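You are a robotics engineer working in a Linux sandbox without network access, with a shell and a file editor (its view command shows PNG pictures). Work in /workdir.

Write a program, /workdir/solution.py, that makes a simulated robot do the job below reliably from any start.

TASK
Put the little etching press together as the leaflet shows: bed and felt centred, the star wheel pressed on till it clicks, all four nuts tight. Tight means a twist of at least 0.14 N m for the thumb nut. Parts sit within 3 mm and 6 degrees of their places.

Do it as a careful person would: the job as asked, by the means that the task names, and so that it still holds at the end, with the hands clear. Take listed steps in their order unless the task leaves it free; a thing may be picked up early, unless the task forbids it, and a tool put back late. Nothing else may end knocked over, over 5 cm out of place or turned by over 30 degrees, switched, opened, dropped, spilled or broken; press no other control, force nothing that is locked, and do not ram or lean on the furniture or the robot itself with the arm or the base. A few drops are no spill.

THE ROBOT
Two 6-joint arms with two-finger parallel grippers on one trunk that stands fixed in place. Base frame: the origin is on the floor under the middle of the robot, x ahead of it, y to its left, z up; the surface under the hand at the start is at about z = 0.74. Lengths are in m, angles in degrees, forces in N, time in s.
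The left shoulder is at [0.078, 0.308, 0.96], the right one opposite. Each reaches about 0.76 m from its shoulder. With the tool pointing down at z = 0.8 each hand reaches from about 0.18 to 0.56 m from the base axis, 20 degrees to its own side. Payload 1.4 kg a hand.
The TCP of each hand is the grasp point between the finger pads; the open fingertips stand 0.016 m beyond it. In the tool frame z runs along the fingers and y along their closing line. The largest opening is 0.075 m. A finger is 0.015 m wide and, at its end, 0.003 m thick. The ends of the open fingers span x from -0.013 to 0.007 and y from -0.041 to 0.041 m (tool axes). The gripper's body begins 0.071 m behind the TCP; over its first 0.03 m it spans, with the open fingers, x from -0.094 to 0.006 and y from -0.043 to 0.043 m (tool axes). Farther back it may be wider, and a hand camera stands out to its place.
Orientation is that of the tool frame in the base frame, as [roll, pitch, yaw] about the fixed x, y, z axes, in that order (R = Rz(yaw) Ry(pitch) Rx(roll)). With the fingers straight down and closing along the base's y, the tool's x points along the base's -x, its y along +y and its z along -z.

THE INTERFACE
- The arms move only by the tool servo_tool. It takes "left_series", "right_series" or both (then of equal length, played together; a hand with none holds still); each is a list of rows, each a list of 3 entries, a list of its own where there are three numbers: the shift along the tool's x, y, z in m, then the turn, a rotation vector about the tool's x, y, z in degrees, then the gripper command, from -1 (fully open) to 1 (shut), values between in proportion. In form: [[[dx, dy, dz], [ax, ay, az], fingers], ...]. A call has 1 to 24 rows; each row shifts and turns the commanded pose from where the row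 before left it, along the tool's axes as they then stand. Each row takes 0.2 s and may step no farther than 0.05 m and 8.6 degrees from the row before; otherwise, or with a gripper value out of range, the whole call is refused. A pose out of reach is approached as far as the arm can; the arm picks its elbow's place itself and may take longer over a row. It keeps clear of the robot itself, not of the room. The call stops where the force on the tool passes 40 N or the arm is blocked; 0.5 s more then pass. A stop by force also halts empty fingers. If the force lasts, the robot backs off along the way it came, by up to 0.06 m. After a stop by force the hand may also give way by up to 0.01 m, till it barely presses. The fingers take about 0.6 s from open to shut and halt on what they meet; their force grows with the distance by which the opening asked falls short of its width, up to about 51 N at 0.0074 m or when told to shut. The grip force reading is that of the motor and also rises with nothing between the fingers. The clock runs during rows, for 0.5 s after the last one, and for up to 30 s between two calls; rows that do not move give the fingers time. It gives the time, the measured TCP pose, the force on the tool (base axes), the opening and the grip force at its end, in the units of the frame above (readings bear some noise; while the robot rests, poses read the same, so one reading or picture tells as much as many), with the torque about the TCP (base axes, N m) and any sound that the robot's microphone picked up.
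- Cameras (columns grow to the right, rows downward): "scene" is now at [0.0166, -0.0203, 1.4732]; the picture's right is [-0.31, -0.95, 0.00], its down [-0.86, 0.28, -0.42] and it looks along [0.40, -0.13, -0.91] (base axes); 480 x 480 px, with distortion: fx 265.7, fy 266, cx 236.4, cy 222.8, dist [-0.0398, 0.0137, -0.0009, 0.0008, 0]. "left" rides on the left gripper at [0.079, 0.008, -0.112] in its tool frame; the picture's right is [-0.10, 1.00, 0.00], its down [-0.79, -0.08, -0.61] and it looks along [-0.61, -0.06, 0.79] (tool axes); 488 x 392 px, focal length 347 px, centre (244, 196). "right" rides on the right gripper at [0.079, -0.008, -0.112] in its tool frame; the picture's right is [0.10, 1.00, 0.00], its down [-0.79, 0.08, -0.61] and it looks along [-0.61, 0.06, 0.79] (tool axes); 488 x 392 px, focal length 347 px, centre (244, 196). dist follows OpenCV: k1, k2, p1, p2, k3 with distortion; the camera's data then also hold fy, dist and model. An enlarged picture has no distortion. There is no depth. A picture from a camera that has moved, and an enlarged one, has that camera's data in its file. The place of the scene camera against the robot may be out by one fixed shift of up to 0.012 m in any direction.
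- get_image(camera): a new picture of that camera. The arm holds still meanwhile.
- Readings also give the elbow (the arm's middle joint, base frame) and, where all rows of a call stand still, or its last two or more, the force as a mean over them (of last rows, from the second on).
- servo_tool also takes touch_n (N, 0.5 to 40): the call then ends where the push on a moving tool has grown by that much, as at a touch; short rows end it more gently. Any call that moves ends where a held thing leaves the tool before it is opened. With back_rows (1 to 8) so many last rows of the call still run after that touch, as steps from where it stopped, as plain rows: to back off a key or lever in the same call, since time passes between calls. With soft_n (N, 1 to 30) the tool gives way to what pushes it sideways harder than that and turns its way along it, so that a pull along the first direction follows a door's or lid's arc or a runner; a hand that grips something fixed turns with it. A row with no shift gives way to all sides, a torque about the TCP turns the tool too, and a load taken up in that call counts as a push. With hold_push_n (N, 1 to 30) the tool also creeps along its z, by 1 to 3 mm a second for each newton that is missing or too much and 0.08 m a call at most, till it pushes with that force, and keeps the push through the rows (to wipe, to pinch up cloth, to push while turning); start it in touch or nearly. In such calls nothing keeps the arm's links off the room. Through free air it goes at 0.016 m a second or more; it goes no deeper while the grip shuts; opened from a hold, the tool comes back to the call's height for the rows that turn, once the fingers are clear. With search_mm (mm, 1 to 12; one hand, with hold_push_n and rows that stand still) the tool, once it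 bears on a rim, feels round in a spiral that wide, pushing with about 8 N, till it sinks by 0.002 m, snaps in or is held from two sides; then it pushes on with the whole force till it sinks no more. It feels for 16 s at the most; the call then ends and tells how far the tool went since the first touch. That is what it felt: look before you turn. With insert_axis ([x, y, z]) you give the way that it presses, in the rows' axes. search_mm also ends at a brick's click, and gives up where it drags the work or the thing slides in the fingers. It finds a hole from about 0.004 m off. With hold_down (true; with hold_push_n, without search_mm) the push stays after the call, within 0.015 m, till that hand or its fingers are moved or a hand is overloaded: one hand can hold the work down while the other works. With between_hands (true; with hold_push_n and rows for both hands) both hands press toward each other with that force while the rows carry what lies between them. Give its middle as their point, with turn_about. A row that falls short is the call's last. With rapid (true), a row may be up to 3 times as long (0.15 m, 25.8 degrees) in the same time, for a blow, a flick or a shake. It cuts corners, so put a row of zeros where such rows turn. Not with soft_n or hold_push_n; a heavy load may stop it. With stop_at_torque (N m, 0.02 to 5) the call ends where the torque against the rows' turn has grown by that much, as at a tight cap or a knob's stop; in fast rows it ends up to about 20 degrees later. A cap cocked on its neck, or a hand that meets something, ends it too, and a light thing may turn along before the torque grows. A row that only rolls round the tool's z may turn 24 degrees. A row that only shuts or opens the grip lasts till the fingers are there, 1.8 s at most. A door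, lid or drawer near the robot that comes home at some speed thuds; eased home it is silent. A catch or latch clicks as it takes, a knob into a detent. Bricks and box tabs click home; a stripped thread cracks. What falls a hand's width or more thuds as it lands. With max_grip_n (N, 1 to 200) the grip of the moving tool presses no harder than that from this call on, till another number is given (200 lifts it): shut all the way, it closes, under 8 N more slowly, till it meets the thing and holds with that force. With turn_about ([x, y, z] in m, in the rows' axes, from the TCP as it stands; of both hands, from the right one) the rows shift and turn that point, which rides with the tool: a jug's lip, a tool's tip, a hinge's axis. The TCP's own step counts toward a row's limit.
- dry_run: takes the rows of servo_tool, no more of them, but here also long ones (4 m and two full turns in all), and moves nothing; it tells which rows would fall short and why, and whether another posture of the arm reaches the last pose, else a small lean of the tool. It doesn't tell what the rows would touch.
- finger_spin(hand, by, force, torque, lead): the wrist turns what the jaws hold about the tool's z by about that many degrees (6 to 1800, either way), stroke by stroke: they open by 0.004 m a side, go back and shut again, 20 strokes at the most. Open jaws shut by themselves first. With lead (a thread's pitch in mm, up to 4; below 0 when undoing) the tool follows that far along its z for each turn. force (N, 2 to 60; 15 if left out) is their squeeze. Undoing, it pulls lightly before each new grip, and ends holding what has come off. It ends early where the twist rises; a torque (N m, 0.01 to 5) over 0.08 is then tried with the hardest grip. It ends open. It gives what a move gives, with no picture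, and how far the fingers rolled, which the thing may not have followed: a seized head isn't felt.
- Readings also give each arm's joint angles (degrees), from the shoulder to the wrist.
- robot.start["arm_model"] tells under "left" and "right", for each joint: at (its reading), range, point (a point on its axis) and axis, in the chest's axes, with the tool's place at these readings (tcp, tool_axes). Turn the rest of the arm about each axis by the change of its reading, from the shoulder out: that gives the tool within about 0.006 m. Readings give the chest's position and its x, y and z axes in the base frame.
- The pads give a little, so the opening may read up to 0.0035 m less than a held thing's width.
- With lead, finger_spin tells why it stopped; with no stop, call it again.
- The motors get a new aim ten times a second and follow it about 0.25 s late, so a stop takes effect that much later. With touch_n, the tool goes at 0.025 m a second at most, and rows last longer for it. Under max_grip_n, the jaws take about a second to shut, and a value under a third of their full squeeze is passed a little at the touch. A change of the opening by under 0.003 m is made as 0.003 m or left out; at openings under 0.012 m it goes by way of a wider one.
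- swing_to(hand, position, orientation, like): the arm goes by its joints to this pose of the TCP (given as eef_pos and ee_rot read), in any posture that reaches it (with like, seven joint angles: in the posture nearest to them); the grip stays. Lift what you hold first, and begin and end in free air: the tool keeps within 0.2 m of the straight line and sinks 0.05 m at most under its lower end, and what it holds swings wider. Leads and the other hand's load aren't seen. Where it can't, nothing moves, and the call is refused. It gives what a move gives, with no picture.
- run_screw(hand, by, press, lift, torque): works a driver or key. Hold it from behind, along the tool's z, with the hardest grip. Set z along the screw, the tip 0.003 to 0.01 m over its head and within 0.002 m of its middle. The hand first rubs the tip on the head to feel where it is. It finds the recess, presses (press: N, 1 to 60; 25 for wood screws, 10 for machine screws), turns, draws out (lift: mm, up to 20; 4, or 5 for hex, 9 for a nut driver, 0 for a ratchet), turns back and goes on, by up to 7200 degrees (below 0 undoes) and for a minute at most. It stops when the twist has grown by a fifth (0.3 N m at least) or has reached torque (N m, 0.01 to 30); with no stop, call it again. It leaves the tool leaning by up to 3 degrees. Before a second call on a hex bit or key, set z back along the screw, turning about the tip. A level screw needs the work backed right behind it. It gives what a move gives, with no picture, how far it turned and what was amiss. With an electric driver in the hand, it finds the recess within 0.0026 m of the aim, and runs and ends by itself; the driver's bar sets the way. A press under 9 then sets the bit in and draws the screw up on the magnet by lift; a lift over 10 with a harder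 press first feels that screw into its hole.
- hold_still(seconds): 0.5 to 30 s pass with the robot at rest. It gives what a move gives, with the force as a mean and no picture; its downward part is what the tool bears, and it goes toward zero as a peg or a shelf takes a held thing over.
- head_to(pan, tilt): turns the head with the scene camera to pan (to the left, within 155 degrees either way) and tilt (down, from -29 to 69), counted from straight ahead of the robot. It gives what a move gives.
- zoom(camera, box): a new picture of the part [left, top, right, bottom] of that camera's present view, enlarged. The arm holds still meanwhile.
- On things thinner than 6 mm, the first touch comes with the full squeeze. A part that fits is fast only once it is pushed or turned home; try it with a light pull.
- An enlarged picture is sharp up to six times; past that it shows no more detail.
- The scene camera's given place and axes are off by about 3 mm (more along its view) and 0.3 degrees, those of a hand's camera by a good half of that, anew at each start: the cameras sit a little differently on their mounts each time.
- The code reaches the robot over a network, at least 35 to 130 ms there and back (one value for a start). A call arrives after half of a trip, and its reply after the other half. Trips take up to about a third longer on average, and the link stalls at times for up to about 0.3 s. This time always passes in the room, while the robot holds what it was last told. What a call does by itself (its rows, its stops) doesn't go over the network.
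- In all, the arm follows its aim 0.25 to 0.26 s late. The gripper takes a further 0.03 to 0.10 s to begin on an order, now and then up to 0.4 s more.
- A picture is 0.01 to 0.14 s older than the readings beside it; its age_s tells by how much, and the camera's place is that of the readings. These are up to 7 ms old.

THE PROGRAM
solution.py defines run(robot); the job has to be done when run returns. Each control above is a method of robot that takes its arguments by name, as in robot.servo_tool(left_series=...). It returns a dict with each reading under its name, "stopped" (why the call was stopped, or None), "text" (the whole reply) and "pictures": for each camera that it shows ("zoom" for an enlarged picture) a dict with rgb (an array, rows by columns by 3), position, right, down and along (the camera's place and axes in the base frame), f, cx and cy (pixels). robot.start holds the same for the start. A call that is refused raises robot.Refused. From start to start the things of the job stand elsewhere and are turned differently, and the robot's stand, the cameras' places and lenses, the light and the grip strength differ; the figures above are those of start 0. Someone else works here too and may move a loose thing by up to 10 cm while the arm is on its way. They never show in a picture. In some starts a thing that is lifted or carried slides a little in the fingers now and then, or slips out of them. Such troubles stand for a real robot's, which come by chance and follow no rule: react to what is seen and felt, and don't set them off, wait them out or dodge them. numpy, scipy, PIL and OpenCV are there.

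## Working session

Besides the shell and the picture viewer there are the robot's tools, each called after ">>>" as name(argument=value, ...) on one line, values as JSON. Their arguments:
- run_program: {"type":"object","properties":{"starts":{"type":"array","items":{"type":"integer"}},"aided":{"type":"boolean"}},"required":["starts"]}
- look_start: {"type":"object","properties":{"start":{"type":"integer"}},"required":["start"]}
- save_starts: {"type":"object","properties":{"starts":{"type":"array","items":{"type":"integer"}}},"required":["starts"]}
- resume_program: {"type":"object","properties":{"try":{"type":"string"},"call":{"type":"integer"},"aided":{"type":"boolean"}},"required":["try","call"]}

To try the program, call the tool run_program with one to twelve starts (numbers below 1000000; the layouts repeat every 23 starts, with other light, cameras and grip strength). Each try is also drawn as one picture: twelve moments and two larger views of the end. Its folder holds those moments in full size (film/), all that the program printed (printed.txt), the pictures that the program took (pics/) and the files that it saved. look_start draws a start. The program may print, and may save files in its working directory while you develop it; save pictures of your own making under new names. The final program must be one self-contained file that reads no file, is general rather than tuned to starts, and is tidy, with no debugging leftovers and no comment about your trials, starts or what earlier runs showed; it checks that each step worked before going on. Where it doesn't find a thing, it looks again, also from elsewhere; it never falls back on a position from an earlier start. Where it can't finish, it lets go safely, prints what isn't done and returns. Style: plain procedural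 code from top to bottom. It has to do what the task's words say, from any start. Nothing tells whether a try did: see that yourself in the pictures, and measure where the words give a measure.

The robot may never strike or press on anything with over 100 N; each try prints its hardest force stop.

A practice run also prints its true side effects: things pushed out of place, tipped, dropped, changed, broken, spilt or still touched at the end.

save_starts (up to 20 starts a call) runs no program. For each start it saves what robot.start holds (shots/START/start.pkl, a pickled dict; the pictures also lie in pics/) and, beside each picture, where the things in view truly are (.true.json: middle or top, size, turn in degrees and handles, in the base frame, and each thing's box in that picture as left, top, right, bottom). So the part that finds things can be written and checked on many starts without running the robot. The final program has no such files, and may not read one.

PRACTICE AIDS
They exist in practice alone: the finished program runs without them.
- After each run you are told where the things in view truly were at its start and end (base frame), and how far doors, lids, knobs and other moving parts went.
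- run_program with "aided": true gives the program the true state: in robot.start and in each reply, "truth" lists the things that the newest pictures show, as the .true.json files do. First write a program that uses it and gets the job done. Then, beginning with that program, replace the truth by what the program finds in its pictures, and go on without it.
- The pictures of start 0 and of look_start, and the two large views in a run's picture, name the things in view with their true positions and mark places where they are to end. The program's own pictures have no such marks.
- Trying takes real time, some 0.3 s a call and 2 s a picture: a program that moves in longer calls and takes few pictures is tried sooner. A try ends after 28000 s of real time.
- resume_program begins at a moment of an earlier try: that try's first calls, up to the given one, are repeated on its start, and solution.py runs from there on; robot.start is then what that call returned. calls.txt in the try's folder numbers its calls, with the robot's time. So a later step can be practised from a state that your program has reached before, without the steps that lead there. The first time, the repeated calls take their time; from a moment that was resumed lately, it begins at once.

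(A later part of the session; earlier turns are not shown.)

```bash
cd /workdir; cat src/72*
```

```text
# ---------------------------------------------------------------- choosing where the base stands and where to put things down

def stands_safely(poses, margin):
    return inside_table(apply(poses, np.array([[x, y, 0] for x in (98, -98) for y in (46, -46)]))).min(-1) > margin


def base_room(poses, things, wheel):
    """The clearance of the base at these poses, with its wheel if asked, from the things."""
    room = np.full(len(poses), 20.0)
    for shape, T in things:
        room = np.minimum(room, apart(FOOTPRINTS[wheel], poses, shape, T, 20))
    return room


def stances():
    """Poses for the base on the bare table: for each heading and side, the nearest that is safe and two behind it."""
    centre, fixed = spot(where(world.base)), [(body.shape, body.T) for body in world.boards + world.fixtures]
    found = []
    for yaw in range(0, 360, 15):
        for y in np.arange(-180, 181, 20) + centre[1].round(-1):
            row = shift([[x, y, TABLE + FEET] for x in range(260, 620, 6)]) @ turn(Z, yaw)
            found += list(row[stands_safely(row, 7)][:11:5])
    found = np.array(found)
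    return found[base_room(found, fixed, False) > 8]


def stance_costs(kind, number, poses):
    """The cost of bringing a loose part of a kind to a seat, for each of these poses of the base."""
    options, way = grasps(kind), ways(kind, number)
    best = np.full(len(poses), np.inf)
    for arm in world.arms:
        lying_at = [where(part) for part in parts_of(kind) if part.found and not part.seated]
        takes = [reach_cost(arm, (T @ symmetries(kind))[:, None] @ options.poses, [30 * Z]).min(0) for T in lying_at]
        regrasp = dict(cheek=25, wheel=32, drive=16, top=14).get(kind, 8)
        costs = way.costs + (options.costs + np.mean(np.minimum(takes or [np.zeros(len(options.costs))], regrasp), axis=0))[way.index]
        order = cheapest(costs, len(costs))
        some = order[np.unique((way.tools[order, :3, :3] * 3).round().reshape(-1, 9), axis=0, return_index=True)[1]]
        best = np.minimum(best, (costs[some] + work_cost(arm, kind, poses[:, None], way.tools[some])).min(1))
    if list(SEATS).index(kind) >= list(SEATS).index('wheel'):
        best[base_room(poses, [(body.shape, body.T) for body in world.boards + world.fixtures], True) < 6] = np.inf
    return best.clip(max=200) + (45 - inside_table(spot(poses, spot(SEATS[kind][number]))).clip(max=45)) / 20


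def mounted():
    return [part for part in world.parts if part.seated]


def open_seats(kind):
    return [number for number in range(len(SEATS[kind])) if number not in [part.number for part in parts_of(kind) if part.seated]]


@functools.cache
def handles():
    """The grasps on the posts of the bare base: their poses, widths, costs and corners (0 to 3)."""
    options, B = grasps('base'), shift((TABLE + FEET) * Z)
    steep = np.flatnonzero((options.poses[:, 2, 2] < -0.45) & (options.costs < 1))
    poses = (symmetries('base')[:, None] @ options.poses[steep]).reshape(-1, 4, 4)
    widths, costs = np.tile(options.widths[steep], 2), np.tile(options.costs[steep], 2)
    costs = costs + room_cost(B @ poses, widths, [(SHAPES['base'], B)], [15 * Z, 35 * Z, 70 * Z])
    good = costs < 8
    return Record(poses=poses[good], widths=widths[good], costs=costs[good], corners=(poses[good, :2, 3] > 0) @ [2, 1])


def yaw_of(T):
    return np.arctan2(T[..., 1, 0], T[..., 0, 0]) / RAD


def carry_costs(poses):
    """For each two of these poses of the base, the cost of carrying it between them by two opposite posts."""
    options = handles()
    left, right = (reach_cost(arm, poses[:, None] @ options.poses, [25 * Z]) + options.costs for arm in world.arms)

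    def at_both(costs):
        return np.array([np.maximum(costs, row).min(1, initial=np.inf) for row in costs])

    reach = np.min([at_both(left[:, options.corners == k]) + at_both(right[:, options.corners == 3 - k]) for k in range(4)], axis=0)
    turned = np.abs((yaw_of(poses)[:, None] - yaw_of(poses) + 180) % 360 - 180)
    return np.where(turned < 106, 14 + reach / 2 + turned / 40 + norm(spot(poses)[:, None] - spot(poses)) / 100, np.inf)


def job_costs(poses):
    """The cost of the whole job for each of these poses of the base."""
    return sum(stance_costs(kind, number, poses) for kind in SEATS for number in range(len(SEATS[kind])))


def better_stances(places, costs):
    """Poses to carry the base to next, on its way to the best of the places; none if it may as well stay."""
    here = flat(where(world.base))[None]
    poses, costs = np.concatenate([here, places]), np.r_[job_costs(here), costs]
    hops = carry_costs(poses)
    hops[0], hops[:, 0] = hops[0].clip(max=45), np.inf
    to_go = (shortest_path(hops) + costs).min(1)
    better = cheapest(hops[0] + to_go, 12)
    return poses[better[to_go[better] < to_go[0]]] if to_go[0] < costs[0] else []


# Small parts are turned upright in stages; let go with these tilts and spins, they still fall upright.
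TILTS = dict(nut=[(28, 15)], block=[(15, 0), (12, 90)], bridge=[(46, 0)])


def fallen(part, poses):
    """The poses in which a part comes to rest when it is let go at these."""
    tilt = swing(poses[..., :3, 2] * np.sign(poses[..., 2:3, 2]), Z)
    tilt *= norm(tilt)[..., None] < 55
    return grounded(part.shape, nudge(poses, np.concatenate([0 * tilt, tilt], axis=-1)))


def free_places(part, shunned):
    """Poses in which a part can be put down on open, level ground, clear of the shunned shapes too."""
    things = [(body.shape, where(body)) for body in world.parts + world.fixtures if body is not part and body.found]
    things += shunned + world.racks
    spots = np.array(list(itertools.product(range(240, 600, 12), range(-620, 621, 12), [TABLE + BOARD + 3])), float)
    reach = np.min([norm((spots - SHOULDER * [1, side, 1])[:, :2]) for side in SIGNS], axis=0)
    spots = spots[(reach > 230) & (reach < 500) & (inside_table(spots) > 40)]
    room = np.min([gap(shape, apply(inverse(T), spots), 90) for shape, T in things], axis=0)
    ways_to_lie = RESTS[part.kind] + TILTS[part.kind] if part.kind in TILTS else [(0, 0)]
    turns = np.concatenate([turn(Z, np.arange(0, 360, 30)) @ turn(X, tilt) @ turn(Z, spin) for tilt, spin in ways_to_lie])
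    turns = turns @ shift(-(part.shape.low + part.shape.high) / 2)
    found, spacing = [], np.full(len(spots), np.inf)
    for i in np.argsort(-room.clip(max=70) - inside_table(spots).clip(max=70) / 3):
        if room[i] > 30 and spacing[i] > 40 and len(found) < 40:
            poses = grounded(part.shape, shift(spots[i]) @ turns)
            rim = apply(poses, part.shape.corners * 1.1 + 4 * np.sign(part.shape.corners))
            level = (np.ptp(ground(rim), axis=1) == 0) & (inside_table(rim).min(1) > 15)
            if level.any():
                poses = poses[level]
                found.append(poses[np.min([apart(part.shape, poses, shape, T, 20) for shape, T in things], axis=0) > 16])
                spacing = np.minimum(spacing, norm(spots - spots[i]))
    return np.concatenate(found + [np.zeros((0, 4, 4))])


def lying_costs(arm, kind, places, index):
    """The costs of reaching the grasps with these indices on a part at each of the places."""
    options, rows = grasps(kind), []
    holds = symmetries(kind)[:, None] @ options.poses[index]
    for some in np.array_split(places, len(places) * holds.size // 2000000 + 1):
        tools = some[:, None, None] @ holds
        steep = tools[..., 2, 2] < -0.25
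        costs = np.full(steep.shape, np.inf)
        costs[steep] = ground_cost(tools[steep], np.broadcast_to(options.widths[index], steep.shape)[steep])
        costs[costs < np.inf] += reach_cost(arm, tools[costs < np.inf], [30 * Z])
        rows.append(costs.min(1))
    return np.concatenate(rows)


def onward_costs(part, places, B):
    """The cost of getting a part that is let go at each of the places to a seat, with the base at B."""
    lies = fallen(part, places)
    best = 40 + angle_between(lies[:, :3, 2], Z) / 5 * (part.kind not in ROLLERS)
    for arm in world.arms:
        costs = np.min([seat_costs(arm, part.kind, number, B) for number in open_seats(part.kind)], axis=0)
        depths = grasps(part.kind).depths
        index = np.concatenate([cheapest(np.where(depths == depth, costs, np.inf), 12) for depth in np.unique(depths)])
        if len(index):
            best = np.minimum(best, (costs[index] + lying_costs(arm, part.kind, lies, index)).min(1))
    return best + 3 * (angle_between(lies[:, :3, 2], places[:, :3, 2]) > 5)


def place_plan(arm, part, hold, width, places, onward):
    """The best of the places to put down a part that is held so (with a cost); or None."""
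    poses = (places[:, None] @ symmetries(part.kind)).reshape(-1, 4, 4)
    costs = np.repeat(onward, len(poses) // len(places)) + reach_cost(arm, poses @ hold, [30 * Z])
    near = cheapest(costs + ground_cost(poses @ hold, width), 60)
    total = costs[near] + room_cost(poses[near] @ hold, np.full(len(near), width), obstacles(arm, [part]), [30 * Z])
    for i in cheapest(total, 1):
        return Record(T=poses[near[i]], cost=total[i])


def detour_picks(part, places, onward):
    """The ways to take a part to one of the places, the best first.

    Where the part would lie on its side or head, the onward cost is lowered to that of turning it further from there.
    """
    options, T = grasps(part.kind), where(part)
    near = np.min([reach_cost(arm, (T @ symmetries(part.kind))[:, None] @ options.poses).min(0) for arm in world.arms], axis=0)
    index = cheapest(np.minimum(near, 30) + options.costs, 8000 // len(symmetries(part.kind)))
    chance = world.dice.random(len(places))
    awkward = places[:, 2, 2] < 0.5
    some = np.r_[cheapest(np.where(awkward, np.inf, onward + 8 * chance), 200), cheapest(np.where(awkward, chance, np.inf), 150)]
    tables = np.array([lying_costs(arm, part.kind, places[some], index) for arm in world.arms])
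    for _ in range(3):
        after = (tables + onward[some, None]).min(1) + options.costs[index]
        further = 12 + (tables + after[:, None]).min((0, 2))
        onward[some] = np.where(awkward[some], np.minimum(onward[some], further), onward[some])
    costs = np.full((2, len(options.costs)), np.inf)
    costs[:, index] = after
    return sorted([pick for arm, row in zip(world.arms, costs) for pick in picks(arm, part, T, row)], key=lambda pick: pick.cost)
```

```bash
cd /workdir; cat src/75*
```

```text
# ---------------------------------------------------------------- taking and letting go

SQUEEZE = dict(felt=6, nut=25)


def lifted(T, height):
    return shift(height * Z) @ T


def use(arm):
    """Get the other arm out of the way."""
    if not other(arm).load:
        park(other(arm))


def hover_above(arm, tool, opening, least=20):
    """The lowest pose so far over a pose of the tool that it, and what it holds, keeps well clear of everything."""
    heights = np.arange(0, 186, 5)
    poses, things = lifted(tool, heights[:, None]), obstacles(arm)
    room = clearance(gripper_shape(round(opening)), poses, things, 12)
    if arm.load:
        room = np.minimum(room, clearance(arm.load.shape, poses @ arm.load.T, things, 12))
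    margins = leeway(arm, poses)
    in_reach = np.minimum.accumulate(margins) > min(1, margins[0] - 1)
    return poses[np.where(in_reach, room + 10 * heights.clip(max=least), -np.inf).argmax()]


def opening_for(arm, tool, width):
    """How wide to open at a pose of the tool, so as to be about as far from the part as from what is next to it."""
    openings = np.minimum(width + np.array([6, 8, 11, 14, 18]), WIDEST).round().astype(int)
    things = obstacles(arm)
    rooms = [min(apart(gripper_shape(w), tool[None], shape, T, 9)[0] for shape, T in things) for w in openings]
    return openings[np.argmax(rooms)]


def note_bump(pick):
    """Remember where the fingertips were when a grasp failed."""
    world.bumps += list(fingertips(pick.arm.tool, pick.span).reshape(2, 2, 3).mean(0))


def reach_for(part, pick):
    """Bring the open fingers round a part; False if it is not where it was expected."""
    arm, planned = pick.arm, where(part)

    def target():
        return (where(part) if part is world.base else nearest_twin(part.kind, where(part), planned)) @ pick.hold

    use(arm)
    opening = opening_for(arm, target(), pick.span)
    set_fingers(arm, opening)
    travel(arm, hover_above(arm, target(), opening))
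    if part is not world.base:
        loosen(part, six((2, 1), (1, 2)))
    if not look(arm.camera, [part]):
        part.found = part.seated
        search(zoom(arm.camera, np.zeros(2), arm.camera.size), [part], 0.66)
        world.phantoms.append(spot(planned))
        return False
    if not alike(part.kind, where(part), planned, 14, 12) or leeway(arm, target()) < 0:
        return False
    poses = shift(np.arange(8, spot(arm.tool)[2] - spot(target())[2] + 9, 2.)[:, None] * Z) @ target()
    room = clearance(gripper_shape(round(pick.width - 4)), poses, [(part.shape, where(part))], 5)
    over = 8 + 2 * (np.flatnonzero(room < 4).max(initial=-1) + 1)
    run_up = plan_run_up(arm, target(), Z)
    slide(arm, lifted(target(), over + 14))
    arrive(arm, lifted(target(), over + 4), run_up)
    look(arm.camera, [part])
    for _ in range(3):
        if arrive(arm, lifted(target(), over - 2), run_up) < 1:
            break
    if feel_toward(arm, target(), 3):
        note_bump(pick)
        slide(arm, lifted(arm.tool, over))
        loosen(part, six((3, 1), (2, 5)))
        return False
    steer(arm, target(), 1.8, 1)
    pick.closing = (target() @ inverse(pick.hold) @ pick.square)[:3, 1]
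    pick.middle = spot(target() @ inverse(pick.hold) @ pick.square, PINCH)
    return True


def grip(part, pick):
    """Take hold of a part; False if that did not work."""
    arm = pick.arm
    if not reach_for(part, pick):
        return False
    opening = arm.opening
    set_fingers(arm, 0, max_grip_n=SQUEEZE.get(part.kind, 200))
    if not -7 < arm.opening - pick.width < 3:
        note_bump(pick)
        set_fingers(arm, opening)
        slide(arm, hover_above(arm, arm.tool, opening))
        loosen(part, six((5, 1), (3, 10)))
        return False
    attach(part, arm)
    arm.load, arm.width, arm.gripped = part, pick.width, arm.opening
    if part is not world.base:
        middle = spot(inverse(arm.tool), pick.middle)
        part.T = shift(middle * [1, 0, 1]) @ turn(swing(arm.tool[:3, :3].T @ pick.closing, Y)) @ shift(-middle) @ part.T
    loosen(part, np.array([0.8, 1.2, 0.8, 2, 2, 2]))
    return True


def let_go(arm, onto, spare=8):
    """Open the fingers a little; the part stays on the base or (None) in the room."""
    relax(arm)
    part, arm.load = arm.load, None
    attach(part, onto)
    loosen(part, six(1.5, 2))
    set_fingers(arm, min(arm.width + spare, WIDEST))


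def withdraw(arm):
    """Take a hand up until it is well clear; empty fingers first go back along themselves where that is freer."""
    steps = np.arange(3, 31, 3)[:, None]
    up, back = (room_along(arm, solve(arm, shift(steps * way) @ arm.tool), 3, False).min() for way in (Z, -arm.tool[:3, 2]))
    if back > up + 1 and not arm.load:
        slide(arm, arm.tool @ shift(-25 * Z), 8)
    slide(arm, hover_above(arm, arm.tool, arm.opening, 30), 6 if arm.load else 8)


def take(part, pick):
    """Grip a part, lift it and see how it sits in the fingers; False if that did not work."""
    if not grip(part, pick):
        return False
    part.source = where(part)
    withdraw(pick.arm)
    unsettle(pick.arm)
    look(pick.arm.camera, [part])
    return True


def put_down(arm, T):
    """Set the load down on the table or a board, at about the pose T."""
    part = arm.load
    travel(arm, lifted(T, 25) @ inverse(part.T))
    look(arm.camera, [part])
    T = nearest_twin(part.kind, T, where(part))
    slide(arm, lifted(T, 8) @ inverse(part.T))
    feel_toward(arm, lifted(T, -4) @ inverse(part.T), 2)
    let_go(arm, None)
    withdraw(arm)
    restart(part, lying(part.kind, fallen(part, where(part)))[0], six((4, 2), (2, 6)))
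    part.found = bool(look(arm.camera, [part]))


def shunned_by_base():
    """The room round the base, as shapes and poses, in which nothing is to be put down."""
    return [(make_shape([box(-135, 135, -125, 85, 0, 150)], 50), where(world.base))]


def set_aside(part, shunned, B, most=np.inf):
    """Try to move a loose part to a free place from which it can best be taken to the base at B.

    False if there is no way to do so that costs less than most.
    """
    places = free_places(part, shunned)
    onward = onward_costs(part, places, B)
    best = Record(cost=most, pick=None)
    for pick in detour_picks(part, places, onward)[:16]:
        plan = place_plan(pick.arm, part, pick.square, pick.width, places, onward) if pick.cost < best.cost - 3 else None
        if plan and max(pick.cost, pick.own + plan.cost) < best.cost:
            best = Record(cost=max(pick.cost, pick.own + plan.cost), pick=pick)
    if best.pick and take(part, best.pick):
        put_away(best.pick.arm, places, onward)
    return bool(best.pick)


def put_away(arm, places, onward):
    """Put the load down at the best of the places, or else where it came from."""
    plan = place_plan(arm, arm.load, inverse(arm.load.T), arm.width, places, onward)
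    put_down(arm, plan.T if plan else arm.load.source)


def stow(arm):
    """Put the load down where it can best be taken up again."""
    places = free_places(arm.load, shunned_by_base())
    put_away(arm, places, onward_costs(arm.load, places, where(world.base)))


def loose_parts():
    return [part for part in world.parts[1:] if part.found and part.on is None]


def take_costs(part, places):
    """The cost of reaching a part at each of the places, whatever lies around it."""
    index = np.arange(len(grasps(part.kind).costs))
    return np.min([lying_costs(arm, part.kind, places, index).min(1) for arm in world.arms], axis=0)


def hooks(part):
    """Ways to swing an end of a long, flat part nearer with the shut fingers behind it, in the part's frame."""
    T, half, found = where(part), part.shape.high, []
    up = np.sign(T[2, 2])
    depth = min(6.5, spot(T)[2] + half[2] - ground(spot(T)[None])[0] - 1.5)
    others = [(neighbour.shape, where(neighbour)) for neighbour in world.parts if neighbour.found and neighbour is not part]
    for end, side, angle in itertools.product(SIGNS, SIGNS, (15, 25, 35, 45)):
        pivot = shift(-0.55 * end * half[0] * X)
        swings = pivot @ turn(Z, -end * side * np.linspace(0, angle, angle // 2)) @ inverse(pivot)
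        after = T @ swings[-1:]
        nearer = spot(T)[0] - spot(after[0])[0]
        cost = min(onward_costs(part, after, where(world.base))[0], 20 + take_costs(part, after)[0]) + angle / 8 - nearer / 20
        cost += sum((4 - apart(part.shape, T @ swings, shape, A, 4)).max() / 2 for shape, A in others)
        for arm, lean in itertools.product(world.arms, range(10, 51, 10)):
            tip = [end * (half[0] - 14), side * (half[1] + 2.5 + depth * np.tan(lean * RAD)), up * (half[2] - depth)]
            tools = swings @ shift(tip) @ turn(X, 90 - 90 * up) @ pointing(90 * side * up, lean) @ shift([-7, 0, -16])
            reach = reach_cost(arm, T @ tools, [25 * Z]).max()
            if nearer > 0 and reach < np.inf and clearance(gripper_shape(0), T @ tools[::2], obstacles(arm, [part])).min() > 1:
                found.append(Record(arm=arm, tools=tools, swing=swings[-1], cost=cost + reach + lean / 20))
    return found


def draw_nearer(part):
    """Try to swing a flat part that is out of reach toward the robot; False if there is no way."""
    far = part.kind in RAISED and take_costs(part, where(part)[None])[0] > 4
    hook = min(hooks(part) if far else [], key=lambda hook: hook.cost, default=None)
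    if hook is None:
        return False
    arm, planned = hook.arm, where(part)
    use(arm)
    set_fingers(arm, 0, max_grip_n=15)
    travel(arm, lifted(planned @ hook.tools[0], 25))
    for height in (14, 8):
        loosen(part, six((2, 1), (1, 2)))
        part.found = bool(look(arm.camera, [part]))
        if not part.found or not alike(part.kind, where(part), planned, 14, 12):
            return True
        T = nearest_twin(part.kind, where(part), planned)
        steer(arm, lifted(T @ hook.tools[0], height))
    feel_toward(arm, T @ hook.tools[0], 3)
    follow(arm, T @ hook.tools[1:], touch_n=14)
    withdraw(arm)
    restart(part, T @ hook.swing, six(10, 10))
    part.found = False
    return True


def get_at(part, shunned, B):
    """Set a part aside; if it cannot be taken, first draw it nearer or take away what lies next to it."""
    def distance(neighbour):
        return apart(neighbour.shape, where(neighbour)[None], part.shape, where(part), 70)[0]

    if part.kind in RAISED and (set_aside(part, shunned, B, 45) or draw_nearer(part)) or set_aside(part, shunned, B):
        return
    around = (make_shape([rod(-60 * Z, 60 * Z, part.shape.radius + 60)], 50), shift(spot(where(part))))
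    for neighbour in sorted(loose_parts(), key=distance):
        if neighbour is not part and distance(neighbour) < 70 and set_aside(neighbour, shunned + [around], B):
            return
    part.found = False
    world.phantoms.append(spot(where(part)))
    raise Trouble(f'no way to take the {part.kind}')
```

```bash
cd /workdir; cat src/85* src/90*
```

```text
# ---------------------------------------------------------------- bringing parts to their seats

def true_seat(kind, seat):
    """A seat, shifted sideways as far as the parts that form it are seen to be off their own places."""
    offsets = []
    for host in mounted():
        if (kind, host.kind) == ('felt', 'bed'):
            return shift((spot(host.T) - spot(host.T).clip(-1, 1)) * X) @ seat
        if (kind, host.kind) == ('wheel', 'drive'):
            offsets.append(spot(host.T, -70 * Y) - spot(SEATS['drive'][0], -70 * Y))
        elif kind in ('drive', 'top', 'block') and host.kind == 'cheek' and spot(host.T)[1] * spot(seat)[1] > -500:
            offsets.append(spot(host.T, 112 * Z) - spot(SEATS['cheek'][host.number], 112 * Z))
    return shift(np.mean(offsets or [0 * Z], axis=0).clip(-1.5, 1.5) * (way_out(kind) == 0)) @ seat


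def seat_miss(part, seat):
    """The step from where a part is to its seat, in the base's axes."""
    T, seat = inverse(where(world.base)) @ where(part), true_seat(part.kind, seat)
    miss = between(nearest_twin(part.kind, T, seat), seat)
    if part.kind in ROLLERS + ('nut', 'wheel'):
        miss[5 if part.kind == 'nut' else 4] = 0
    return miss


def height_over(part, seat):
    return -seat_miss(part, seat)[:3] @ way_out(part.kind)


def off_line(part, seat):
    """How far a part is to the side of the line along which it goes to its seat."""
    return norm(np.cross(seat_miss(part, seat)[:3], way_out(part.kind)))


def over_seat(arm, seat, height):
    """The pose of the tool that holds its load so far out from a seat."""
    kind = arm.load.kind
    return where(world.base) @ shift(height * way_out(kind)) @ true_seat(kind, seat) @ inverse(arm.load.T)


def measure(part, seat, cameras):
    """Look at a part, its seat and the press around that; say whether the part was seen."""
    points = np.concatenate([apply(T, part.shape.corners) for T in (where(part), where(world.base) @ seat)])
    kinds = ('cheek', 'drive', 'bridge') + LAYERS * (part.kind in LAYERS)
    near = [neighbour for neighbour in mounted() if neighbour is not part and neighbour.kind in kinds]
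    seen = [body for camera in cameras for body in look(camera, [world.base] + near + [part], points, 25)]
    if world.base not in seen and world.base.last.amount > 60 and follow_base(surroundings([where(world.base)])):
        raise Trouble('the base has been moved')
    return part in seen


def best_view(arm, part):
    """A free pose of the tool from which its camera sees most of a part."""
    points, views = apply(where(part), part.shape.probes), []
    for aside, pitch in itertools.product((0, -45, 45), (-20, 5, 30)):
        try:
            tool = vantage(arm, points.mean(0), 200 + part.shape.radius, aside, pitch)
        except Trouble:
            continue
        seen = in_sight(points, spot(tool @ arm.camera.T), [(shape, T, 0.5) for shape, T in obstacles(arm, [part])])
        views.append((seen.mean() - norm(spot(tool) - points.mean(0)) / 2000, tool))
    return max(views, key=lambda view: view[0])[1] if views else None


def second_look(arm, part, seat):
    """Have an empty hand look at a part and its seat from the side; say whether the part was seen."""
    tool = best_view(arm, part)
    if tool is None:
        return False
    travel(arm, tool)
    seen = measure(part, seat, [arm.camera])
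    park(arm)
    return seen


def line_up(arm, seat, aside):
    """Bring the load, by sight, to just outside the press on its line to a seat, or so far aside of that."""
    part, height = arm.load, ENTRY[arm.load.kind] + 3.5
    run_up = plan_run_up(arm, arm.tool, where(world.base)[:3, :3] @ way_out(part.kind))
    arrive(arm, over_seat(arm, seat, height + 6), run_up)
    measure(part, seat, [arm.camera, world.scene])
    for attempt in range(5):
        arrive(arm, over_seat(arm, aside @ seat, height), run_up)
        if not attempt:
            measure(part, seat, [arm.camera, world.scene])
        if off_line(part, aside @ seat) < 0.6 + 0.15 * attempt and abs(height_over(part, seat) - height) < 2.5:
            return


def push_in(arm, push, **options):
    """Push the load toward its seat with a force."""
    axis = arm.tool[:3, :3].T @ where(world.base)[:3, :3] @ -way_out(arm.load.kind)
    return servo([(arm, [arm.aim] * 10)], hold_push_n=push, insert_axis=axis.tolist(), **options)


def after_contact(arm, seat):
    """See how far out from its seat the load is, now that it may have been pushed about."""
    unsettle(arm)
    loosen(arm.load, six(0.3, 0.5))
    measure(arm.load, seat, [arm.camera, world.scene])
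    return height_over(arm.load, seat)


def lower(arm, plan, aside, searching):
    """Move the load on until it is near enough to its seat to be let go; False if it gets stuck."""
    kind = arm.load.kind
    inside = max(ENTRY[kind] - 13, plan.drop or -2.5)
    stuck = feel_toward(arm, over_seat(arm, aside @ plan.seat, inside), 1.6)
    if not stuck and inside > (plan.drop or -2.5):
        stuck = feel_toward(arm, over_seat(arm, plan.seat, plan.drop or -2.5), 5, 14)
    reached = np.inf
    while (height := after_contact(arm, plan.seat)) > plan.drop + (2 if stuck else 3.5):
        if height > reached - 2:
            return False
        reached = height
        if stuck and (height > ENTRY[kind] - 5 or kind == 'block'):
            if not searching:
                return False
            push_in(arm, 8, search_mm=7)
        stuck = feel_toward(arm, over_seat(arm, plan.seat, plan.drop or -2.5), 3, 14)
    return True


def lay_true(arm, plan):
    """Lift the bed or the felt a little and lay it down anew, until it is in the middle."""
    aside = np.zeros(3)
    for _ in range(4):
        if off_line(arm.load, plan.seat) < 1:
            return
        slide(arm, over_seat(arm, shift(aside) @ plan.seat, plan.drop + 10), 4)
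        feel_toward(arm, over_seat(arm, shift(aside) @ plan.seat, plan.drop or -1), 3)
        after_contact(arm, plan.seat)
        aside += seat_miss(arm.load, plan.seat)[:3] * [0.6, 0.3, 0]


def insert(arm, plan):
    """Bring the load into its seat, after each failure a little to another side; return the plan that worked."""
    part, entry, out = arm.load, ENTRY[arm.load.kind], way_out(arm.load.kind)
    near, far = circle(0 * Z, out, 1.3, 5)[0][[0, 2, 4, 1, 3]], circle(0 * Z, out, 2.2, 6)[0][[0, 3, 1, 4, 2, 5]]
    trials = iter(np.array([0 * Z, *near, 0 * Z, *far, 0 * Z]) * ([0.5, 1, 1] if part.kind in ROLLERS else 1))
    aside = middle = 0 * Z
    for attempt in range(14):
        travel(arm, over_seat(arm, plan.seat, entry + 18))
        measure(part, plan.seat, [arm.camera])
        if attempt in (0 if part.kind == 'drive' else 1, 7):
            second_look(other(arm), part, plan.seat)
        line_up(arm, plan.seat, shift(aside))
        searching = attempt >= dict(wheel=1, block=2).get(part.kind, 7)
        if lower(arm, plan, shift(aside), searching) and (part.kind != 'nut' or start_thread(arm, plan.number)):
            return plan
        # A roller that is caught by one end tilts, and so shows which way to go.
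        tilt = seat_miss(part, plan.seat)[3] * (part.kind in ROLLERS)
        if abs(tilt) > 1.5:
            aside = middle = np.clip(aside[1] + 1.2 * np.sign(tilt), -2.4, 2.4) * Y
        else:
            aside = middle + next(trials)
        slide(arm, over_seat(arm, plan.seat, entry + 10), 5)
        unsettle(arm)
        plan = seat_plan(arm, part, plan.number, inverse(part.T), arm.width)
        if not plan:
            raise Trouble(f'the {part.kind} has turned too far in the fingers')
    raise Trouble(f'the {part.kind} does not go in')


def sits(part, number):
    """Whether a part is in a seat; a nut or the wheel may still have some way to go, and a roller has end play."""
    seat = SEATS[part.kind][number]
    miss, height = seat_miss(part, seat), height_over(part, seat)
    deep = abs(height) < 2.5 or 0 < height < dict(nut=12, wheel=7).get(part.kind, 0)
    aside = norm(miss[:2] * [1, 0.6]) if part.kind in ROLLERS else off_line(part, seat)
    return deep and aside < 2.2 and norm(miss[3:]) < dict(bridge=9, nut=9, wheel=6).get(part.kind, 4)


def unseat(part):
    attach(part, None)
    part.seated, part.number, part.twist, part.tight = False, None, 0.0, False


def release(arm, plan):
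    """Let go of a part at its seat and check that it sits there."""
    part = arm.load
    let_go(arm, world.base)
    withdraw(arm)
    seat = lifted(plan.seat, ENTRY['nut'] - 0.5) if part.kind == 'nut' else plan.seat
    for again in (False, True):
        restart(part, where(world.base) @ seat, six(1.5, 2), world.base)
        part.found = second_look(arm, part, seat) if again else measure(part, seat, [arm.camera, world.scene])
        if part.found and sits(part, plan.number):
            part.seated, part.number = True, plan.number
            return
    unseat(part)
    raise Trouble(f'the {part.kind} does not sit right')


def fetch(loose, number):
    """Take one of some loose parts such that it can go to a seat; return the arm and the plan, or None for now."""
    options = [(pick, part) for part in loose for pick in direct_picks(part, number, where(part))[:6]]
    best = Record(cost=np.inf)
    for pick, part in sorted(options, key=lambda option: option[0].cost):
        plan = seat_plan(pick.arm, part, number, pick.square, pick.width) if pick.cost < best.cost - 2 else None
        if plan and max(pick.cost, pick.own + plan.cost) < best.cost:
            best = Record(cost=max(pick.cost, pick.own + plan.cost), pick=pick, part=part)
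    if best.cost == np.inf:
        return get_at(loose[0], shunned_by_base(), where(world.base))
    if take(best.part, best.pick):
        plan = seat_plan(best.pick.arm, best.part, number, inverse(best.part.T), best.pick.width)
        return (best.pick.arm, plan) if plan else stow(best.pick.arm)


def advance(kind):
    """Do the next thing that brings a part of a kind nearer to its seat."""
    find_missing()
    loose = [part for part in loose_parts() if part.kind == kind]
    if not loose:
        for part in parts_of(kind):
            part.sought = False
        world.phantoms = []
        raise Trouble(f'a {kind} is not to be found')
    for part, number in itertools.product(loose, open_seats(kind)):
        if sits(part, number):
            attach(part, world.base)
            part.seated, part.number = True, number
            return
    strays = blockers(where(world.base)[None], kind == 'wheel')
    if strays and strays[0].kind != kind:
        return get_at(strays[0], shunned_by_base(), where(world.base))
    number = open_seats(kind)[0]
    fetched = fetch(strays[:1] or loose, number)
    if fetched:
        arm, plan = fetched
        world.clicked &= kind != 'wheel'
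        plan = insert(arm, plan)
        if kind in LAYERS:
            lay_true(arm, plan)
        if kind == 'wheel':
            press_home(arm, plan.seat)
        release(arm, plan)


def mount(kind):
    """Bring all parts of a kind to their seats."""
    for _ in range(5 * len(SEATS[kind]) + 5):
        if open_seats(kind):
            advance(kind)
    if open_seats(kind):
        raise Trouble(f'no headway with the {kind}')
    if kind == 'wheel' and not world.clicked:
        press_again(parts_of('wheel')[0])
        if not world.clicked:
            raise Trouble('the wheel does not click')


# ---------------------------------------------------------------- the job

def free_hands():
    """Put down what the hands hold, and take them out of the way."""
    for arm in world.arms:
        if room_along(arm, true_joints(arm)[None])[0] < 12:
            withdraw(arm)
        if arm.load:
            stow(arm)
        park(arm)


def attempt(step, *arguments, tries=6):
    """Run a step, and after each trouble free the hands and run it again; False if it never gets through."""
    for count in range(tries):
        try:
            if count:
                free_hands()
            step(*arguments)
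            return True
        except Exception as trouble:
            print('Trouble:', trouble)
    return False


def set_down(arm):
    """Lower a load that finds no better place until it bears on something, and leave it there."""
    feel_toward(arm, lifted(arm.tool, TABLE - apply(where(arm.load), arm.load.shape.corners)[:, 2].min()), 4)
    let_go(arm, None)
    withdraw(arm)


def undone():
    """What is not done, in words."""
    left = [f'a {kind} is not in its place' for kind in SEATS if open_seats(kind)]
    left += ['the wheel has not clicked'] * (not world.clicked)
    left += [f'the {kind} is not in the middle' for kind, off in zip(LAYERS, off_centre()) if norm(off) > 3]
    return left + ['a nut is not tight' for nut in parts_of('nut') if not nut.tight]


def fasten():
    """Bring the nuts down in stages, so that the bridges stay level, and tighten each of them twice over."""
    for level in (3.0, 1.7, 0.4, None, None):
        for number in range(len(RODS)):
            attempt(screw, number, level)
        if level == 3.0:
            attempt(centre_bed, 1.6, tries=3)
    attempt(centre_bed, 2.4, tries=2)


def run(robot):
    wake(robot)
    list_parts()
    if attempt(get_ready, tries=3):
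        attempt(place_base, tries=4)
        if all(attempt(mount, kind) for kind in SEATS):
            fasten()
    if not attempt(free_hands, tries=3):
        for arm in world.arms:
            if arm.load:
                attempt(set_down, arm, tries=1)
    print('Not done: ' + '; '.join(undone()) if undone() else 'The press is put together.')
```

```bash
cd /workdir; cat src/60* src/20*
```

```text
# ---------------------------------------------------------------- room to move

TRUNK = make_shape([box(-80, 110, -560, 560, 700, 900), box(0, 145, -170, 170, 700, 920), rod(900 * Z, 1500 * Z, 55)]
                   + [rod([60, 300 * s, low], [60, 300 * s, high], radius)
                      for s in SIGNS for low, high, radius in ((760, 880, 102), (880, 1010, 72))], 50)


def other(arm):
    return world.arms[arm is world.arms[0]]


def carried(arm):
    """The part in a hand, with all that is mounted on it."""
    return [part for part in world.parts if arm.load and arm.load in (part, part.on)]


def shapes_of(arm):
    return [(gripper_shape(round(arm.opening)), arm.tool)] + limbs(arm, true_joints(arm))


def obstacles(arm, without=()):
    """The shapes and poses of all that an arm has to plan around, but for the table; an empty hand can make way."""
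    bodies = [part for part in world.parts if part.found and part not in carried(arm)] + world.boards + world.fixtures
    things = [(body.shape, where(body)) for body in bodies if body not in without] + [(TRUNK, np.eye(4))]
    return things + (shapes_of(other(arm)) if other(arm).load else [])


def apart(shape, poses, second, T, most):
    """How far a shape at each of the poses is from a second shape at T, up to most."""
    result = np.full(len(poses), float(most))
    M = inverse(T) @ poses
    centres = spot(M, (shape.low + shape.high) / 2)
    outside = np.maximum(second.low - centres, centres - second.high).clip(0)
    near = np.flatnonzero(norm(outside) < norm(shape.high - shape.low) / 2 + most)
    for batch in np.array_split(near, len(near) // 200 + 1) if len(near) else ():
        result[batch] = np.minimum(gap(second, apply(M[batch], shape.corners), most).min(1),
                                   gap(shape, apply(inverse(M[batch]), second.probes), most).min(1))
    return result


def clearance(shape, poses, things, most=15):
    """How far a shape at each of the poses is from the table and from the things, up to most."""
    result = np.minimum(apply(poses, shape.corners)[..., 2].min(1) - TABLE, most)
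    for second, T in things:
        alive = np.flatnonzero(result > -3)
        result[alive] = np.minimum(result[alive], apart(shape, poses[alive], second, T, most))
    return result


def trunk_room(tools, u):
    """How much nearer to the trunk the robot lets the camera, the gripper and the wrist's two ends come."""
    pitch, heading = u[..., 1:4].sum(-1) * RAD, u[..., 0] * RAD
    wrist = np.stack([np.sin(pitch) * np.cos(heading), np.sin(pitch) * np.sin(heading), np.cos(pitch)], -1)
    points = apply(tools, np.array([[90, 0, -128], [-20, 0, -60], [-44, 0, -195], -HAND]))
    points[..., 3, :] -= WRIST * wrist
    return (gap(TRUNK, points, 112.0) - [33, 92, 33, 62]).min(-1)


def leeway(arm, tools):
    """How many degrees the joints keep from their ends, or how many mm the arm from the trunk, at these poses."""
    u = solve(arm, tools)
    low, high = np.minimum(u, u - arm.error[0]), np.maximum(u, u - arm.error[0])
    ends = np.minimum(np.minimum(low - LOWEST, HIGHEST - high).min(-1), (low[..., 2] - STRAIGHT - 10) / 2)
    return np.minimum(ends, trunk_room(tools, u))


def room_along(arm, joints, most=25, with_load=True):
    """The clearance of the gripper, of what it holds and of the wrist at each of the joint angles."""
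    tools, second = forward(arm, joints), shapes_of(other(arm))
    things = obstacles(arm) + ([] if other(arm).load else second)
    room = clearance(gripper_shape(round(max(arm.opening, opening_of(arm.fingers)))), tools, things, most)
    if arm.load and with_load:
        room = np.minimum(room, clearance(arm.load.shape, tools @ arm.load.T, things, most))
    for shape, poses in limbs(arm, joints)[1:]:
        room = np.minimum(room, clearance(shape, poses, second, most))
    return room


def joint_line(arm, a, b):
    """Joint angles from a to b in steps that each fit a row."""
    travel = norm(np.diff(spot(forward(arm, np.linspace(a, b, 7))), axis=0)).max() * 6
    count = int(max(travel / 22, np.abs(b - a)[[0, 4, 5]].sum() / 7.5, np.abs(b - a).max() / 7.5)) + 1
    return np.linspace(a, b, count + 1)[1:]


def raised(arm, tool, height, inward=0.0):
    """Joint angles for about this pose but higher up and drawn in, leaning outward as far as that needs."""
    out = unit((spot(tool) - SHOULDER * [1, arm.side, 1]) * [1, 1, 0])
    options = np.array([nudge(tool, np.r_[height * Z - (inward + back) * out, np.cross(out, Z) * lean])
                        for back, lean in sorted(itertools.product((0, 15, 30, 60, 90), (0, 6, 12, 20, 30)), key=sum)])
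    good = np.flatnonzero(leeway(arm, options) > 3)
    return solve(arm, options[good[0]]) if len(good) else None


def route(arm, goal):
    """Joint angles along a free way from where the arm is to a pose of the tool."""
    start, end = true_joints(arm), solve(arm, goal)
    wanted = min(22.0, max(6.0, 0.4 * norm(spot(goal) - spot(arm.tool))))
    at_ends = room_along(arm, np.array([start, end])) - 0.5

    def shortfall(vias):
        stops = [start] + [via for via in vias if via is not None] + [end]
        joints = np.concatenate([joint_line(arm, a, b) for a, b in zip(stops, stops[1:])])
        tips = spot(forward(arm, joints))
        needed = np.minimum(wanted, np.minimum(at_ends[0] + 0.3 * norm(tips - spot(arm.tool)),
                                               at_ends[1] + 0.3 * norm(tips - spot(goal))))
        room = room_along(arm, joints)
        return (needed - room).max() + 100 * (room.min() < min(1, at_ends.min())), joints

    top = max(spot(arm.tool)[2], spot(goal)[2])
    plans = [[]] + [[raised(arm, T, up + level * (top - spot(T)[2])) for T in (arm.tool, goal)]
                    for up, level in ((30, 0), (30, 1), (70, 1), (120, 1), (170, 1))]
    plans += [[raised(arm, arm.tool, up, inward), raised(arm, arm.tool, 120, inward), raised(arm, goal, 70)]
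              for inward in (40, 90) for up in (15, 50)]
    for _ in range(30):
        ups = [raised(arm, T, world.dice.uniform(20, 170)) for T in (arm.tool, goal)]
        middle = (start + end) / 2 + world.dice.normal(size=6) * [12, 12, 12, 12, 12, 20] - [0, 20, 0, 0, 0, 0]
        plans.append([ups[0], middle.clip(LOWEST + 8, HIGHEST - 8), ups[1]])
    best = (np.inf, None)
    for vias in plans:
        best = min(best, shortfall(vias), key=lambda tried: tried[0])
        if best[0] <= 0:
            break
    if best[0] > 17:
        raise Trouble(f'no free way for the {arm.name} arm')
    return best[1]


# ---------------------------------------------------------------- moving

STICTION = np.array([0.17, 0.3, 0.25, 0.5, 0.5, 0.3])


def opening_of(fingers):
    return (1 - fingers) / 2 * WIDEST


def fingers_for(opening):
    return float(np.clip(1 - 2 * opening / WIDEST, -1, 1))


def note_reply(reply):
    for arm in world.arms:
        note_joints(arm, solve(arm, tool_reading(reply, arm)))
        arm.opening = reply[arm.name + '_opening'] * 1000
        arm.force = np.array(reply.get(arm.name + '_mean force', reply[arm.name + '_force']))
        arm.torque = np.array(reply[arm.name + '_torque'])
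    world.clicked |= any('heard' in line and ('snap' in line or 'click' in line) for line in reply['text'].splitlines())
    return reply


def row_between(A, B, fingers):
    step = between(np.eye(4), inverse(A) @ B)
    return [(step[:3] / 1000).tolist(), step[3:].tolist(), float(fingers)]


def nearest_on(path, T):
    """The pose along a path that is nearest to T."""
    shares = np.linspace(0, 1, 21)[:, None]
    poses = np.concatenate([nudge(A, between(A, B) * shares) for A, B in zip(path, path[1:])])
    return poses[norm(between(poses, T)).argmin()]


def servo(aims, **options):
    """Send arms (aims holds pairs of an arm and poses, as the robot reads them) on; say if they were stopped."""
    for first in range(0, len(aims[0][1]), 24):
        paths = [(arm, [arm.aim] + list(poses[first:first + 24])) for arm, poses in aims]
        series = {arm.name + '_series': [row_between(A, B, arm.fingers) for A, B in zip(path, path[1:])]
                  for arm, path in paths}
        reply = world.robot.servo_tool(**series, **options)
        stopped = reply['stopped'] or ('fell short' if 'short' in reply['text'] else None)
        for arm, path in paths:
            if not stopped and len(path) > 5:
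                for u in solve(arm, np.array(path[1:-3])) + arm.read - solve(arm, arm.aim):
                    note_joints(arm, u)
            if stopped and "row's line" in stopped:
                arm.aim = nearest_on(path, tool_reading(reply, arm))
            else:
                arm.aim = tool_reading(reply, arm) if stopped or 'hold_push_n' in options else path[-1]
        note_reply(reply)
        for arm, _ in paths:
            if arm.load and arm.load is not world.base and arm.opening < arm.gripped - 6:
                lose_load(arm)
        if stopped:
            return stopped
    return None


def lose_load(arm):
    """Note that the part has slipped out of the fingers."""
    part, arm.load = arm.load, None
    restart(part, where(part), six(30, 30))
    part.found = False
    raise Trouble(f'the {part.kind} slipped out of the {arm.name} hand')


def aims_for(arm, joints):
    """The poses to send so that the joints truly come to these angles."""
    play = np.clip(arm.play + (joints[-1] - joints[max(0, len(joints) - 4)]) / PLAY, -1, 1) if len(joints) > 1 else \
        np.clip(arm.play + (joints[-1] - true_joints(arm)) / PLAY, -1, 1)
    return forward(arm, joints - joint_error(arm, joints, play))


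def in_rows(arm, poses):
    """The poses with as many in between as the size of a row calls for."""
    result = [arm.aim]
    for T in poses:
        A, step = result[-1], between(result[-1], T)
        count = int(max(norm(step[:3]) / 45, norm(step[3:]) / 8.4)) + 1
        result += list(nudge(A, step * np.arange(1, count + 1)[:, None] / count))
    return result[1:]


def travel(arm, goal):
    """Bring the tool to a pose by a free way."""
    for _ in range(3):
        if norm(between(forward(arm, arm.read), arm.aim)[:3]) > 15:
            arm.aim = forward(arm, arm.read)
        poses = in_rows(arm, aims_for(arm, route(arm, goal)))
        stopped = servo([(arm, poses + poses[-1:])])
        if not stopped:
            arm.aim = nudge(arm.aim, 0.3 * between(arm.aim, forward(arm, arm.read)))
            return
    raise Trouble(f'the {arm.name} arm was held up: {stopped}')


def line_of(arm, goal, step):
    """The poses to send for a straight move to goal; they keep the present lead of the aim over the arm."""
    way = between(arm.tool, goal)
    count = int(max(norm(way[:3]) / step, norm(way[3:]) / min(step, 6))) + 1
    joints = solve(arm, nudge(arm.tool, way * np.arange(1, count + 1)[:, None] / count))
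    return in_rows(arm, nudge(aims_for(arm, joints), between(forward(arm, arm.read), arm.aim)))


def slide(arm, goal, step=10.0, **options):
    """Move the tool straight to a pose, by so many mm a row; say if it was stopped."""
    poses = line_of(arm, goal, step)
    return servo([(arm, poses + poses[-1:])], **options)


def feel_toward(arm, goal, step, push=11):
    """Move the tool straight toward a pose until it bears on something; say whether it does."""
    way = unit(spot(goal) - spot(arm.tool))
    stopped = slide(arm, goal, step, touch_n=push)
    lag = (spot(goal) - spot(arm.tool)) @ way
    if lag > 5 and not stopped:
        servo([(arm, in_rows(arm, [shift((2 - lag) * way) @ arm.aim]))])
    return lag > (3 if stopped else 5)


def follow(arm, tools, lead=None, **options):
    """Let the fingers obey, then take the tool through poses, with the present or a given lead of the aim."""
    lead = between(forward(arm, arm.read), arm.aim) if lead is None else lead
    poses = in_rows(arm, nudge(aims_for(arm, solve(arm, tools)), lead))
    return servo([(arm, [arm.aim] + poses + poses[-1:])], **options)


def steer(arm, goal, within=0.8, tries=2):
    """Make small moves until the tool is at a pose, as far as the joint readings can tell."""
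    for _ in range(tries):
        miss = between(arm.tool, goal)
        if norm(miss[:3]) < within and norm(miss[3:]) < 2 * within:
            break
        slide(arm, goal)


def plan_run_up(arm, goal, out):
    """How to come to a pose from a direction so that each joint takes up its friction and play the same way each time."""
    back = solve(arm, shift(10 * out) @ goal) - solve(arm, goal)
    back *= min(1, 2.5 / np.abs(back).max())
    sides = np.where(back < 0, -1, 1)
    return Record(back=sides * np.maximum(np.abs(back), 3 * STICTION + 2 * PLAY), lead=-sides * STICTION, count=0)


def arrive(arm, goal, run_up):
    """Back off and come to a pose, learning how far the joints trail their aims; return by how many mm it is missed."""
    joints = solve(arm, goal) + run_up.back * np.array([1, 1, 0.7, 0.45, 0.25, 0.1, 0, 0])[:, None]
    readings = joints - joint_error(arm, joints, -np.sign(run_up.back))
    servo([(arm, in_rows(arm, forward(arm, readings + run_up.lead)))])
    run_up.count += 1
    aimed = solve(arm, arm.aim)
    arm.aim = forward(arm, aimed - (aimed - arm.read - run_up.lead) / min(run_up.count, 2))
    return norm(between(arm.tool, goal)[:2])


def relax(arm):
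    """Take most of the strain out of an arm that bears on something."""
    strain = between(arm.aim, forward(arm, arm.read))
    if norm(strain[:3]) > 2.5 or norm(strain[3:]) > 1.5:
        poses = in_rows(arm, nudge(arm.aim, strain * np.array([[0.35], [0.7]])))
        servo([(arm, poses)])


def set_fingers(arm, opening, **options):
    arm.fingers = fingers_for(opening)
    return servo([(arm, [arm.aim])], **options)


def pointing(heading, pitch=0.0):
    """The tool pointing down with its camera behind it, then leaning ahead by pitch and turned to a heading."""
    return turn(Z, heading) @ turn(Y, 180 - np.asarray(pitch))


def park(arm):
    """Take an arm out of the way, to its own side."""
    goal = shift([200, 500 * arm.side, 1010]) @ pointing(40 * arm.side, 10)
    if norm(spot(arm.tool) - spot(goal)) > 30:
        travel(arm, goal)


# ---------------------------------------------------------------- the parts

TABLE = 740.0
BOARD = 9.0
SLEEPER = 8.0
FEET = 4.0
ROD_TOP = 151.0
SIGNS = (1, -1)
ROLLERS = ('guide', 'top', 'drive')
LAYERS = ('bed', 'felt')
RODS = [(28 * sx, 38 * sy) for sx in SIGNS for sy in SIGNS]


def base_pieces():
    """Origin under the middle of the plate, which stands on feet; the red mark is on the side of -y."""
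    pieces = [box(-104.5, 104.5, -50.2, 50.2, 0, 12), box(-30, 30, -52, -50.2, 2.5, 10.5)]
    pieces += [dict(corners=box(-98, 98, -46, 46, -FEET, 0)['corners'])]
    pieces += [rod([x, y, 12], [x, y, ROD_TOP - 0.5], 2.73) for x, y in RODS]
    for x, y in itertools.product((78, -78), (35, -35)):
        pieces.append(box(x - 8.5, x + 8.5, y - 4.9, y + 4.9, 12, 58.5))
        for s in SIGNS:
            prong = [(x + s * 3.5, 58.5), (x + s * 8.5, 58.5), (x + s * 8.5, 68), (x + s * 5.5, 68), (x + s * 3.5, 65)]
            pieces.append(prism(prong, y - 4.9, y + 4.9, axis=1))
    return pieces


def cheek_pieces():
    pieces = [box(-6.5, 6.5, -8, 8, 0, 35)]
    for s in SIGNS:
        column = [(s * 6.5, 0), (s * 39, 0), (s * 39, 112), (s * 8.5, 112), (s * 6.5, 109)]
        pieces += [prism(column, -8, 8, axis=1), ring([s * 28, 0, 112], Z, 3.4), ring([s * 28, 0, 0], Z, 3.4)]
    return pieces


def roller_pieces(*lengths):
    return [rod([0, a, 0], [0, b, 0], radius) for a, b, radius in lengths]


def wheel_pieces():
    """Origin at the mouth of the hub's hole."""
    pieces = [rod([0, 0, 0], [0, 0, 32], 11)]
    for d in (X, Y, -X, -Y):
        pieces += [rod(10.7 * d + 16 * Z, 41 * d + 16 * Z, 3), ball(46 * d + 16 * Z, 6)]
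    return pieces


def block_pieces():
    return [box(-6, 6, -8, 8, -14, 14), box(-10, 10, 8.7, 11.5, -4, 14), box(-10, 10, -11.5, -8.7, -4, 14)]


def bridge_pieces():
    return [box(-39, 39, -8, 8, -5, 5)] + [ring([x, 0, z], Z, 3.4) for x in (28, -28) for z in (5, -5)]


def nut_pieces():
    """A twelve-sided head over a round collar."""
    corners = [(12 * np.cos(a), 12 * np.sin(a)) for a in np.arange(12) * 30 * RAD]
    head = prism(corners, -3, 7)
    head.update(lines=head['lines'][:24], rods=[(-3 * Z, 7 * Z, 11.85)])
    return [head, rod(-7 * Z, -3 * Z, 7), ring([0, 0, 7], Z, 3.1), ring([0, 0, -7], Z, 3.1)]


SHAPES = dict(
    base=make_shape(base_pieces(), 2),
    cheek=make_shape(cheek_pieces(), 1.5),
    guide=make_shape(roller_pieces((-29, 29, 7), (-41, -29, 3), (29, 41, 3))),
    drive=make_shape(roller_pieces((-29, 29, 15), (-58, -29, 6), (29, 47, 6), (-70, -58, 4))),
    wheel=make_shape(wheel_pieces()),
    bed=make_shape([box(-100, 100, -28, 28, -5, 5)], 1.5),
    felt=make_shape([box(-70, 70, -27, 27, -2.5, 2.5)], 1.5),
    top=make_shape(roller_pieces((-29, 29, 15), (-47, -29, 6), (29, 47, 6))),
    block=make_shape(block_pieces(), 0.7),
    bridge=make_shape(bridge_pieces()),
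    nut=make_shape(nut_pieces(), 0.7))

SWEPT_WHEEL = make_shape([rod([0, 0, 0], [0, 0, 32], 11), rod([0, 0, 10], [0, 0, 22], 53)], 20)
PLATE = [box(-105, 105, -52, 52, -3, 70), box(-42, 42, -52, 52, 0, 156)]
FOOTPRINTS = [make_shape(PLATE, 50), make_shape(PLATE + [box(-22, 22, -82, -52, 1, 105), box(-53, 53, -90, -52, 12, 95)], 50)]

# The places of the parts in the frame of the base.
SEATS = dict(
    cheek=[shift([0, y, 12]) for y in (38, -38)],
    guide=[shift([x, 0, 62]) for x in (78, -78)],
    drive=[shift([0, 0, 54])],
    wheel=[shift([0, -57, 54]) @ turn(X, 90)],
    bed=[shift([0, 0, 74])],
    felt=[shift([0, 0, 81.5])],
    top=[shift([0, 0, 99])],
    block=[shift([0, y, 119]) for y in (38, -38)],
    bridge=[shift([0, y, 138]) for y in (38, -38)],
    nut=[shift([x, y, 150]) for x, y in RODS])

# Height of a finger along the tool's z, its extent in x there and its thickness.
FINGER = [(16, -5, 7, 3), (6, -14, 7.4, 5.5), (-12, -27, 8, 10.5), (-30, -42, 9, 17), (-44, -60, 9.5, 22),
          (-55, -94, 10, 30), (-68, -94, 10, 30)]
# The corners of the gripper that come nearest to the ground as it leans.
BULGES = [(-94, 48, -55), (19, 50, -68), (107, 26, -115)]
WIDEST = 75.0
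PINCH = np.array([-2, 0, 8.])


@functools.cache
def gripper_shape(opening, with_camera=True):
    """The gripper in the tool's frame, for an opening in whole mm."""
    pieces = [box(-94, 19, -50, 50, -88, -68), box(-88, -68, -15, 15, -109, -88),
              rod([-44, 0, -88], [-44, 0, -200], 31)]
    if with_camera:
        pieces += [box(-13, 80, -14, 14, -128, -108), box(72, 107, -26, 26, -141, -115)]
    for s in SIGNS:
        inner = s * opening / 2
        slices = [[(x0, inner, z), (x1, inner, z), (x1, inner + s * t, z), (x0, inner + s * t, z)]
                  for z, x0, x1, t in FINGER]
        pieces += [loft(a, b) for a, b in zip(slices, slices[1:])]
    return make_shape(pieces, 20)
```

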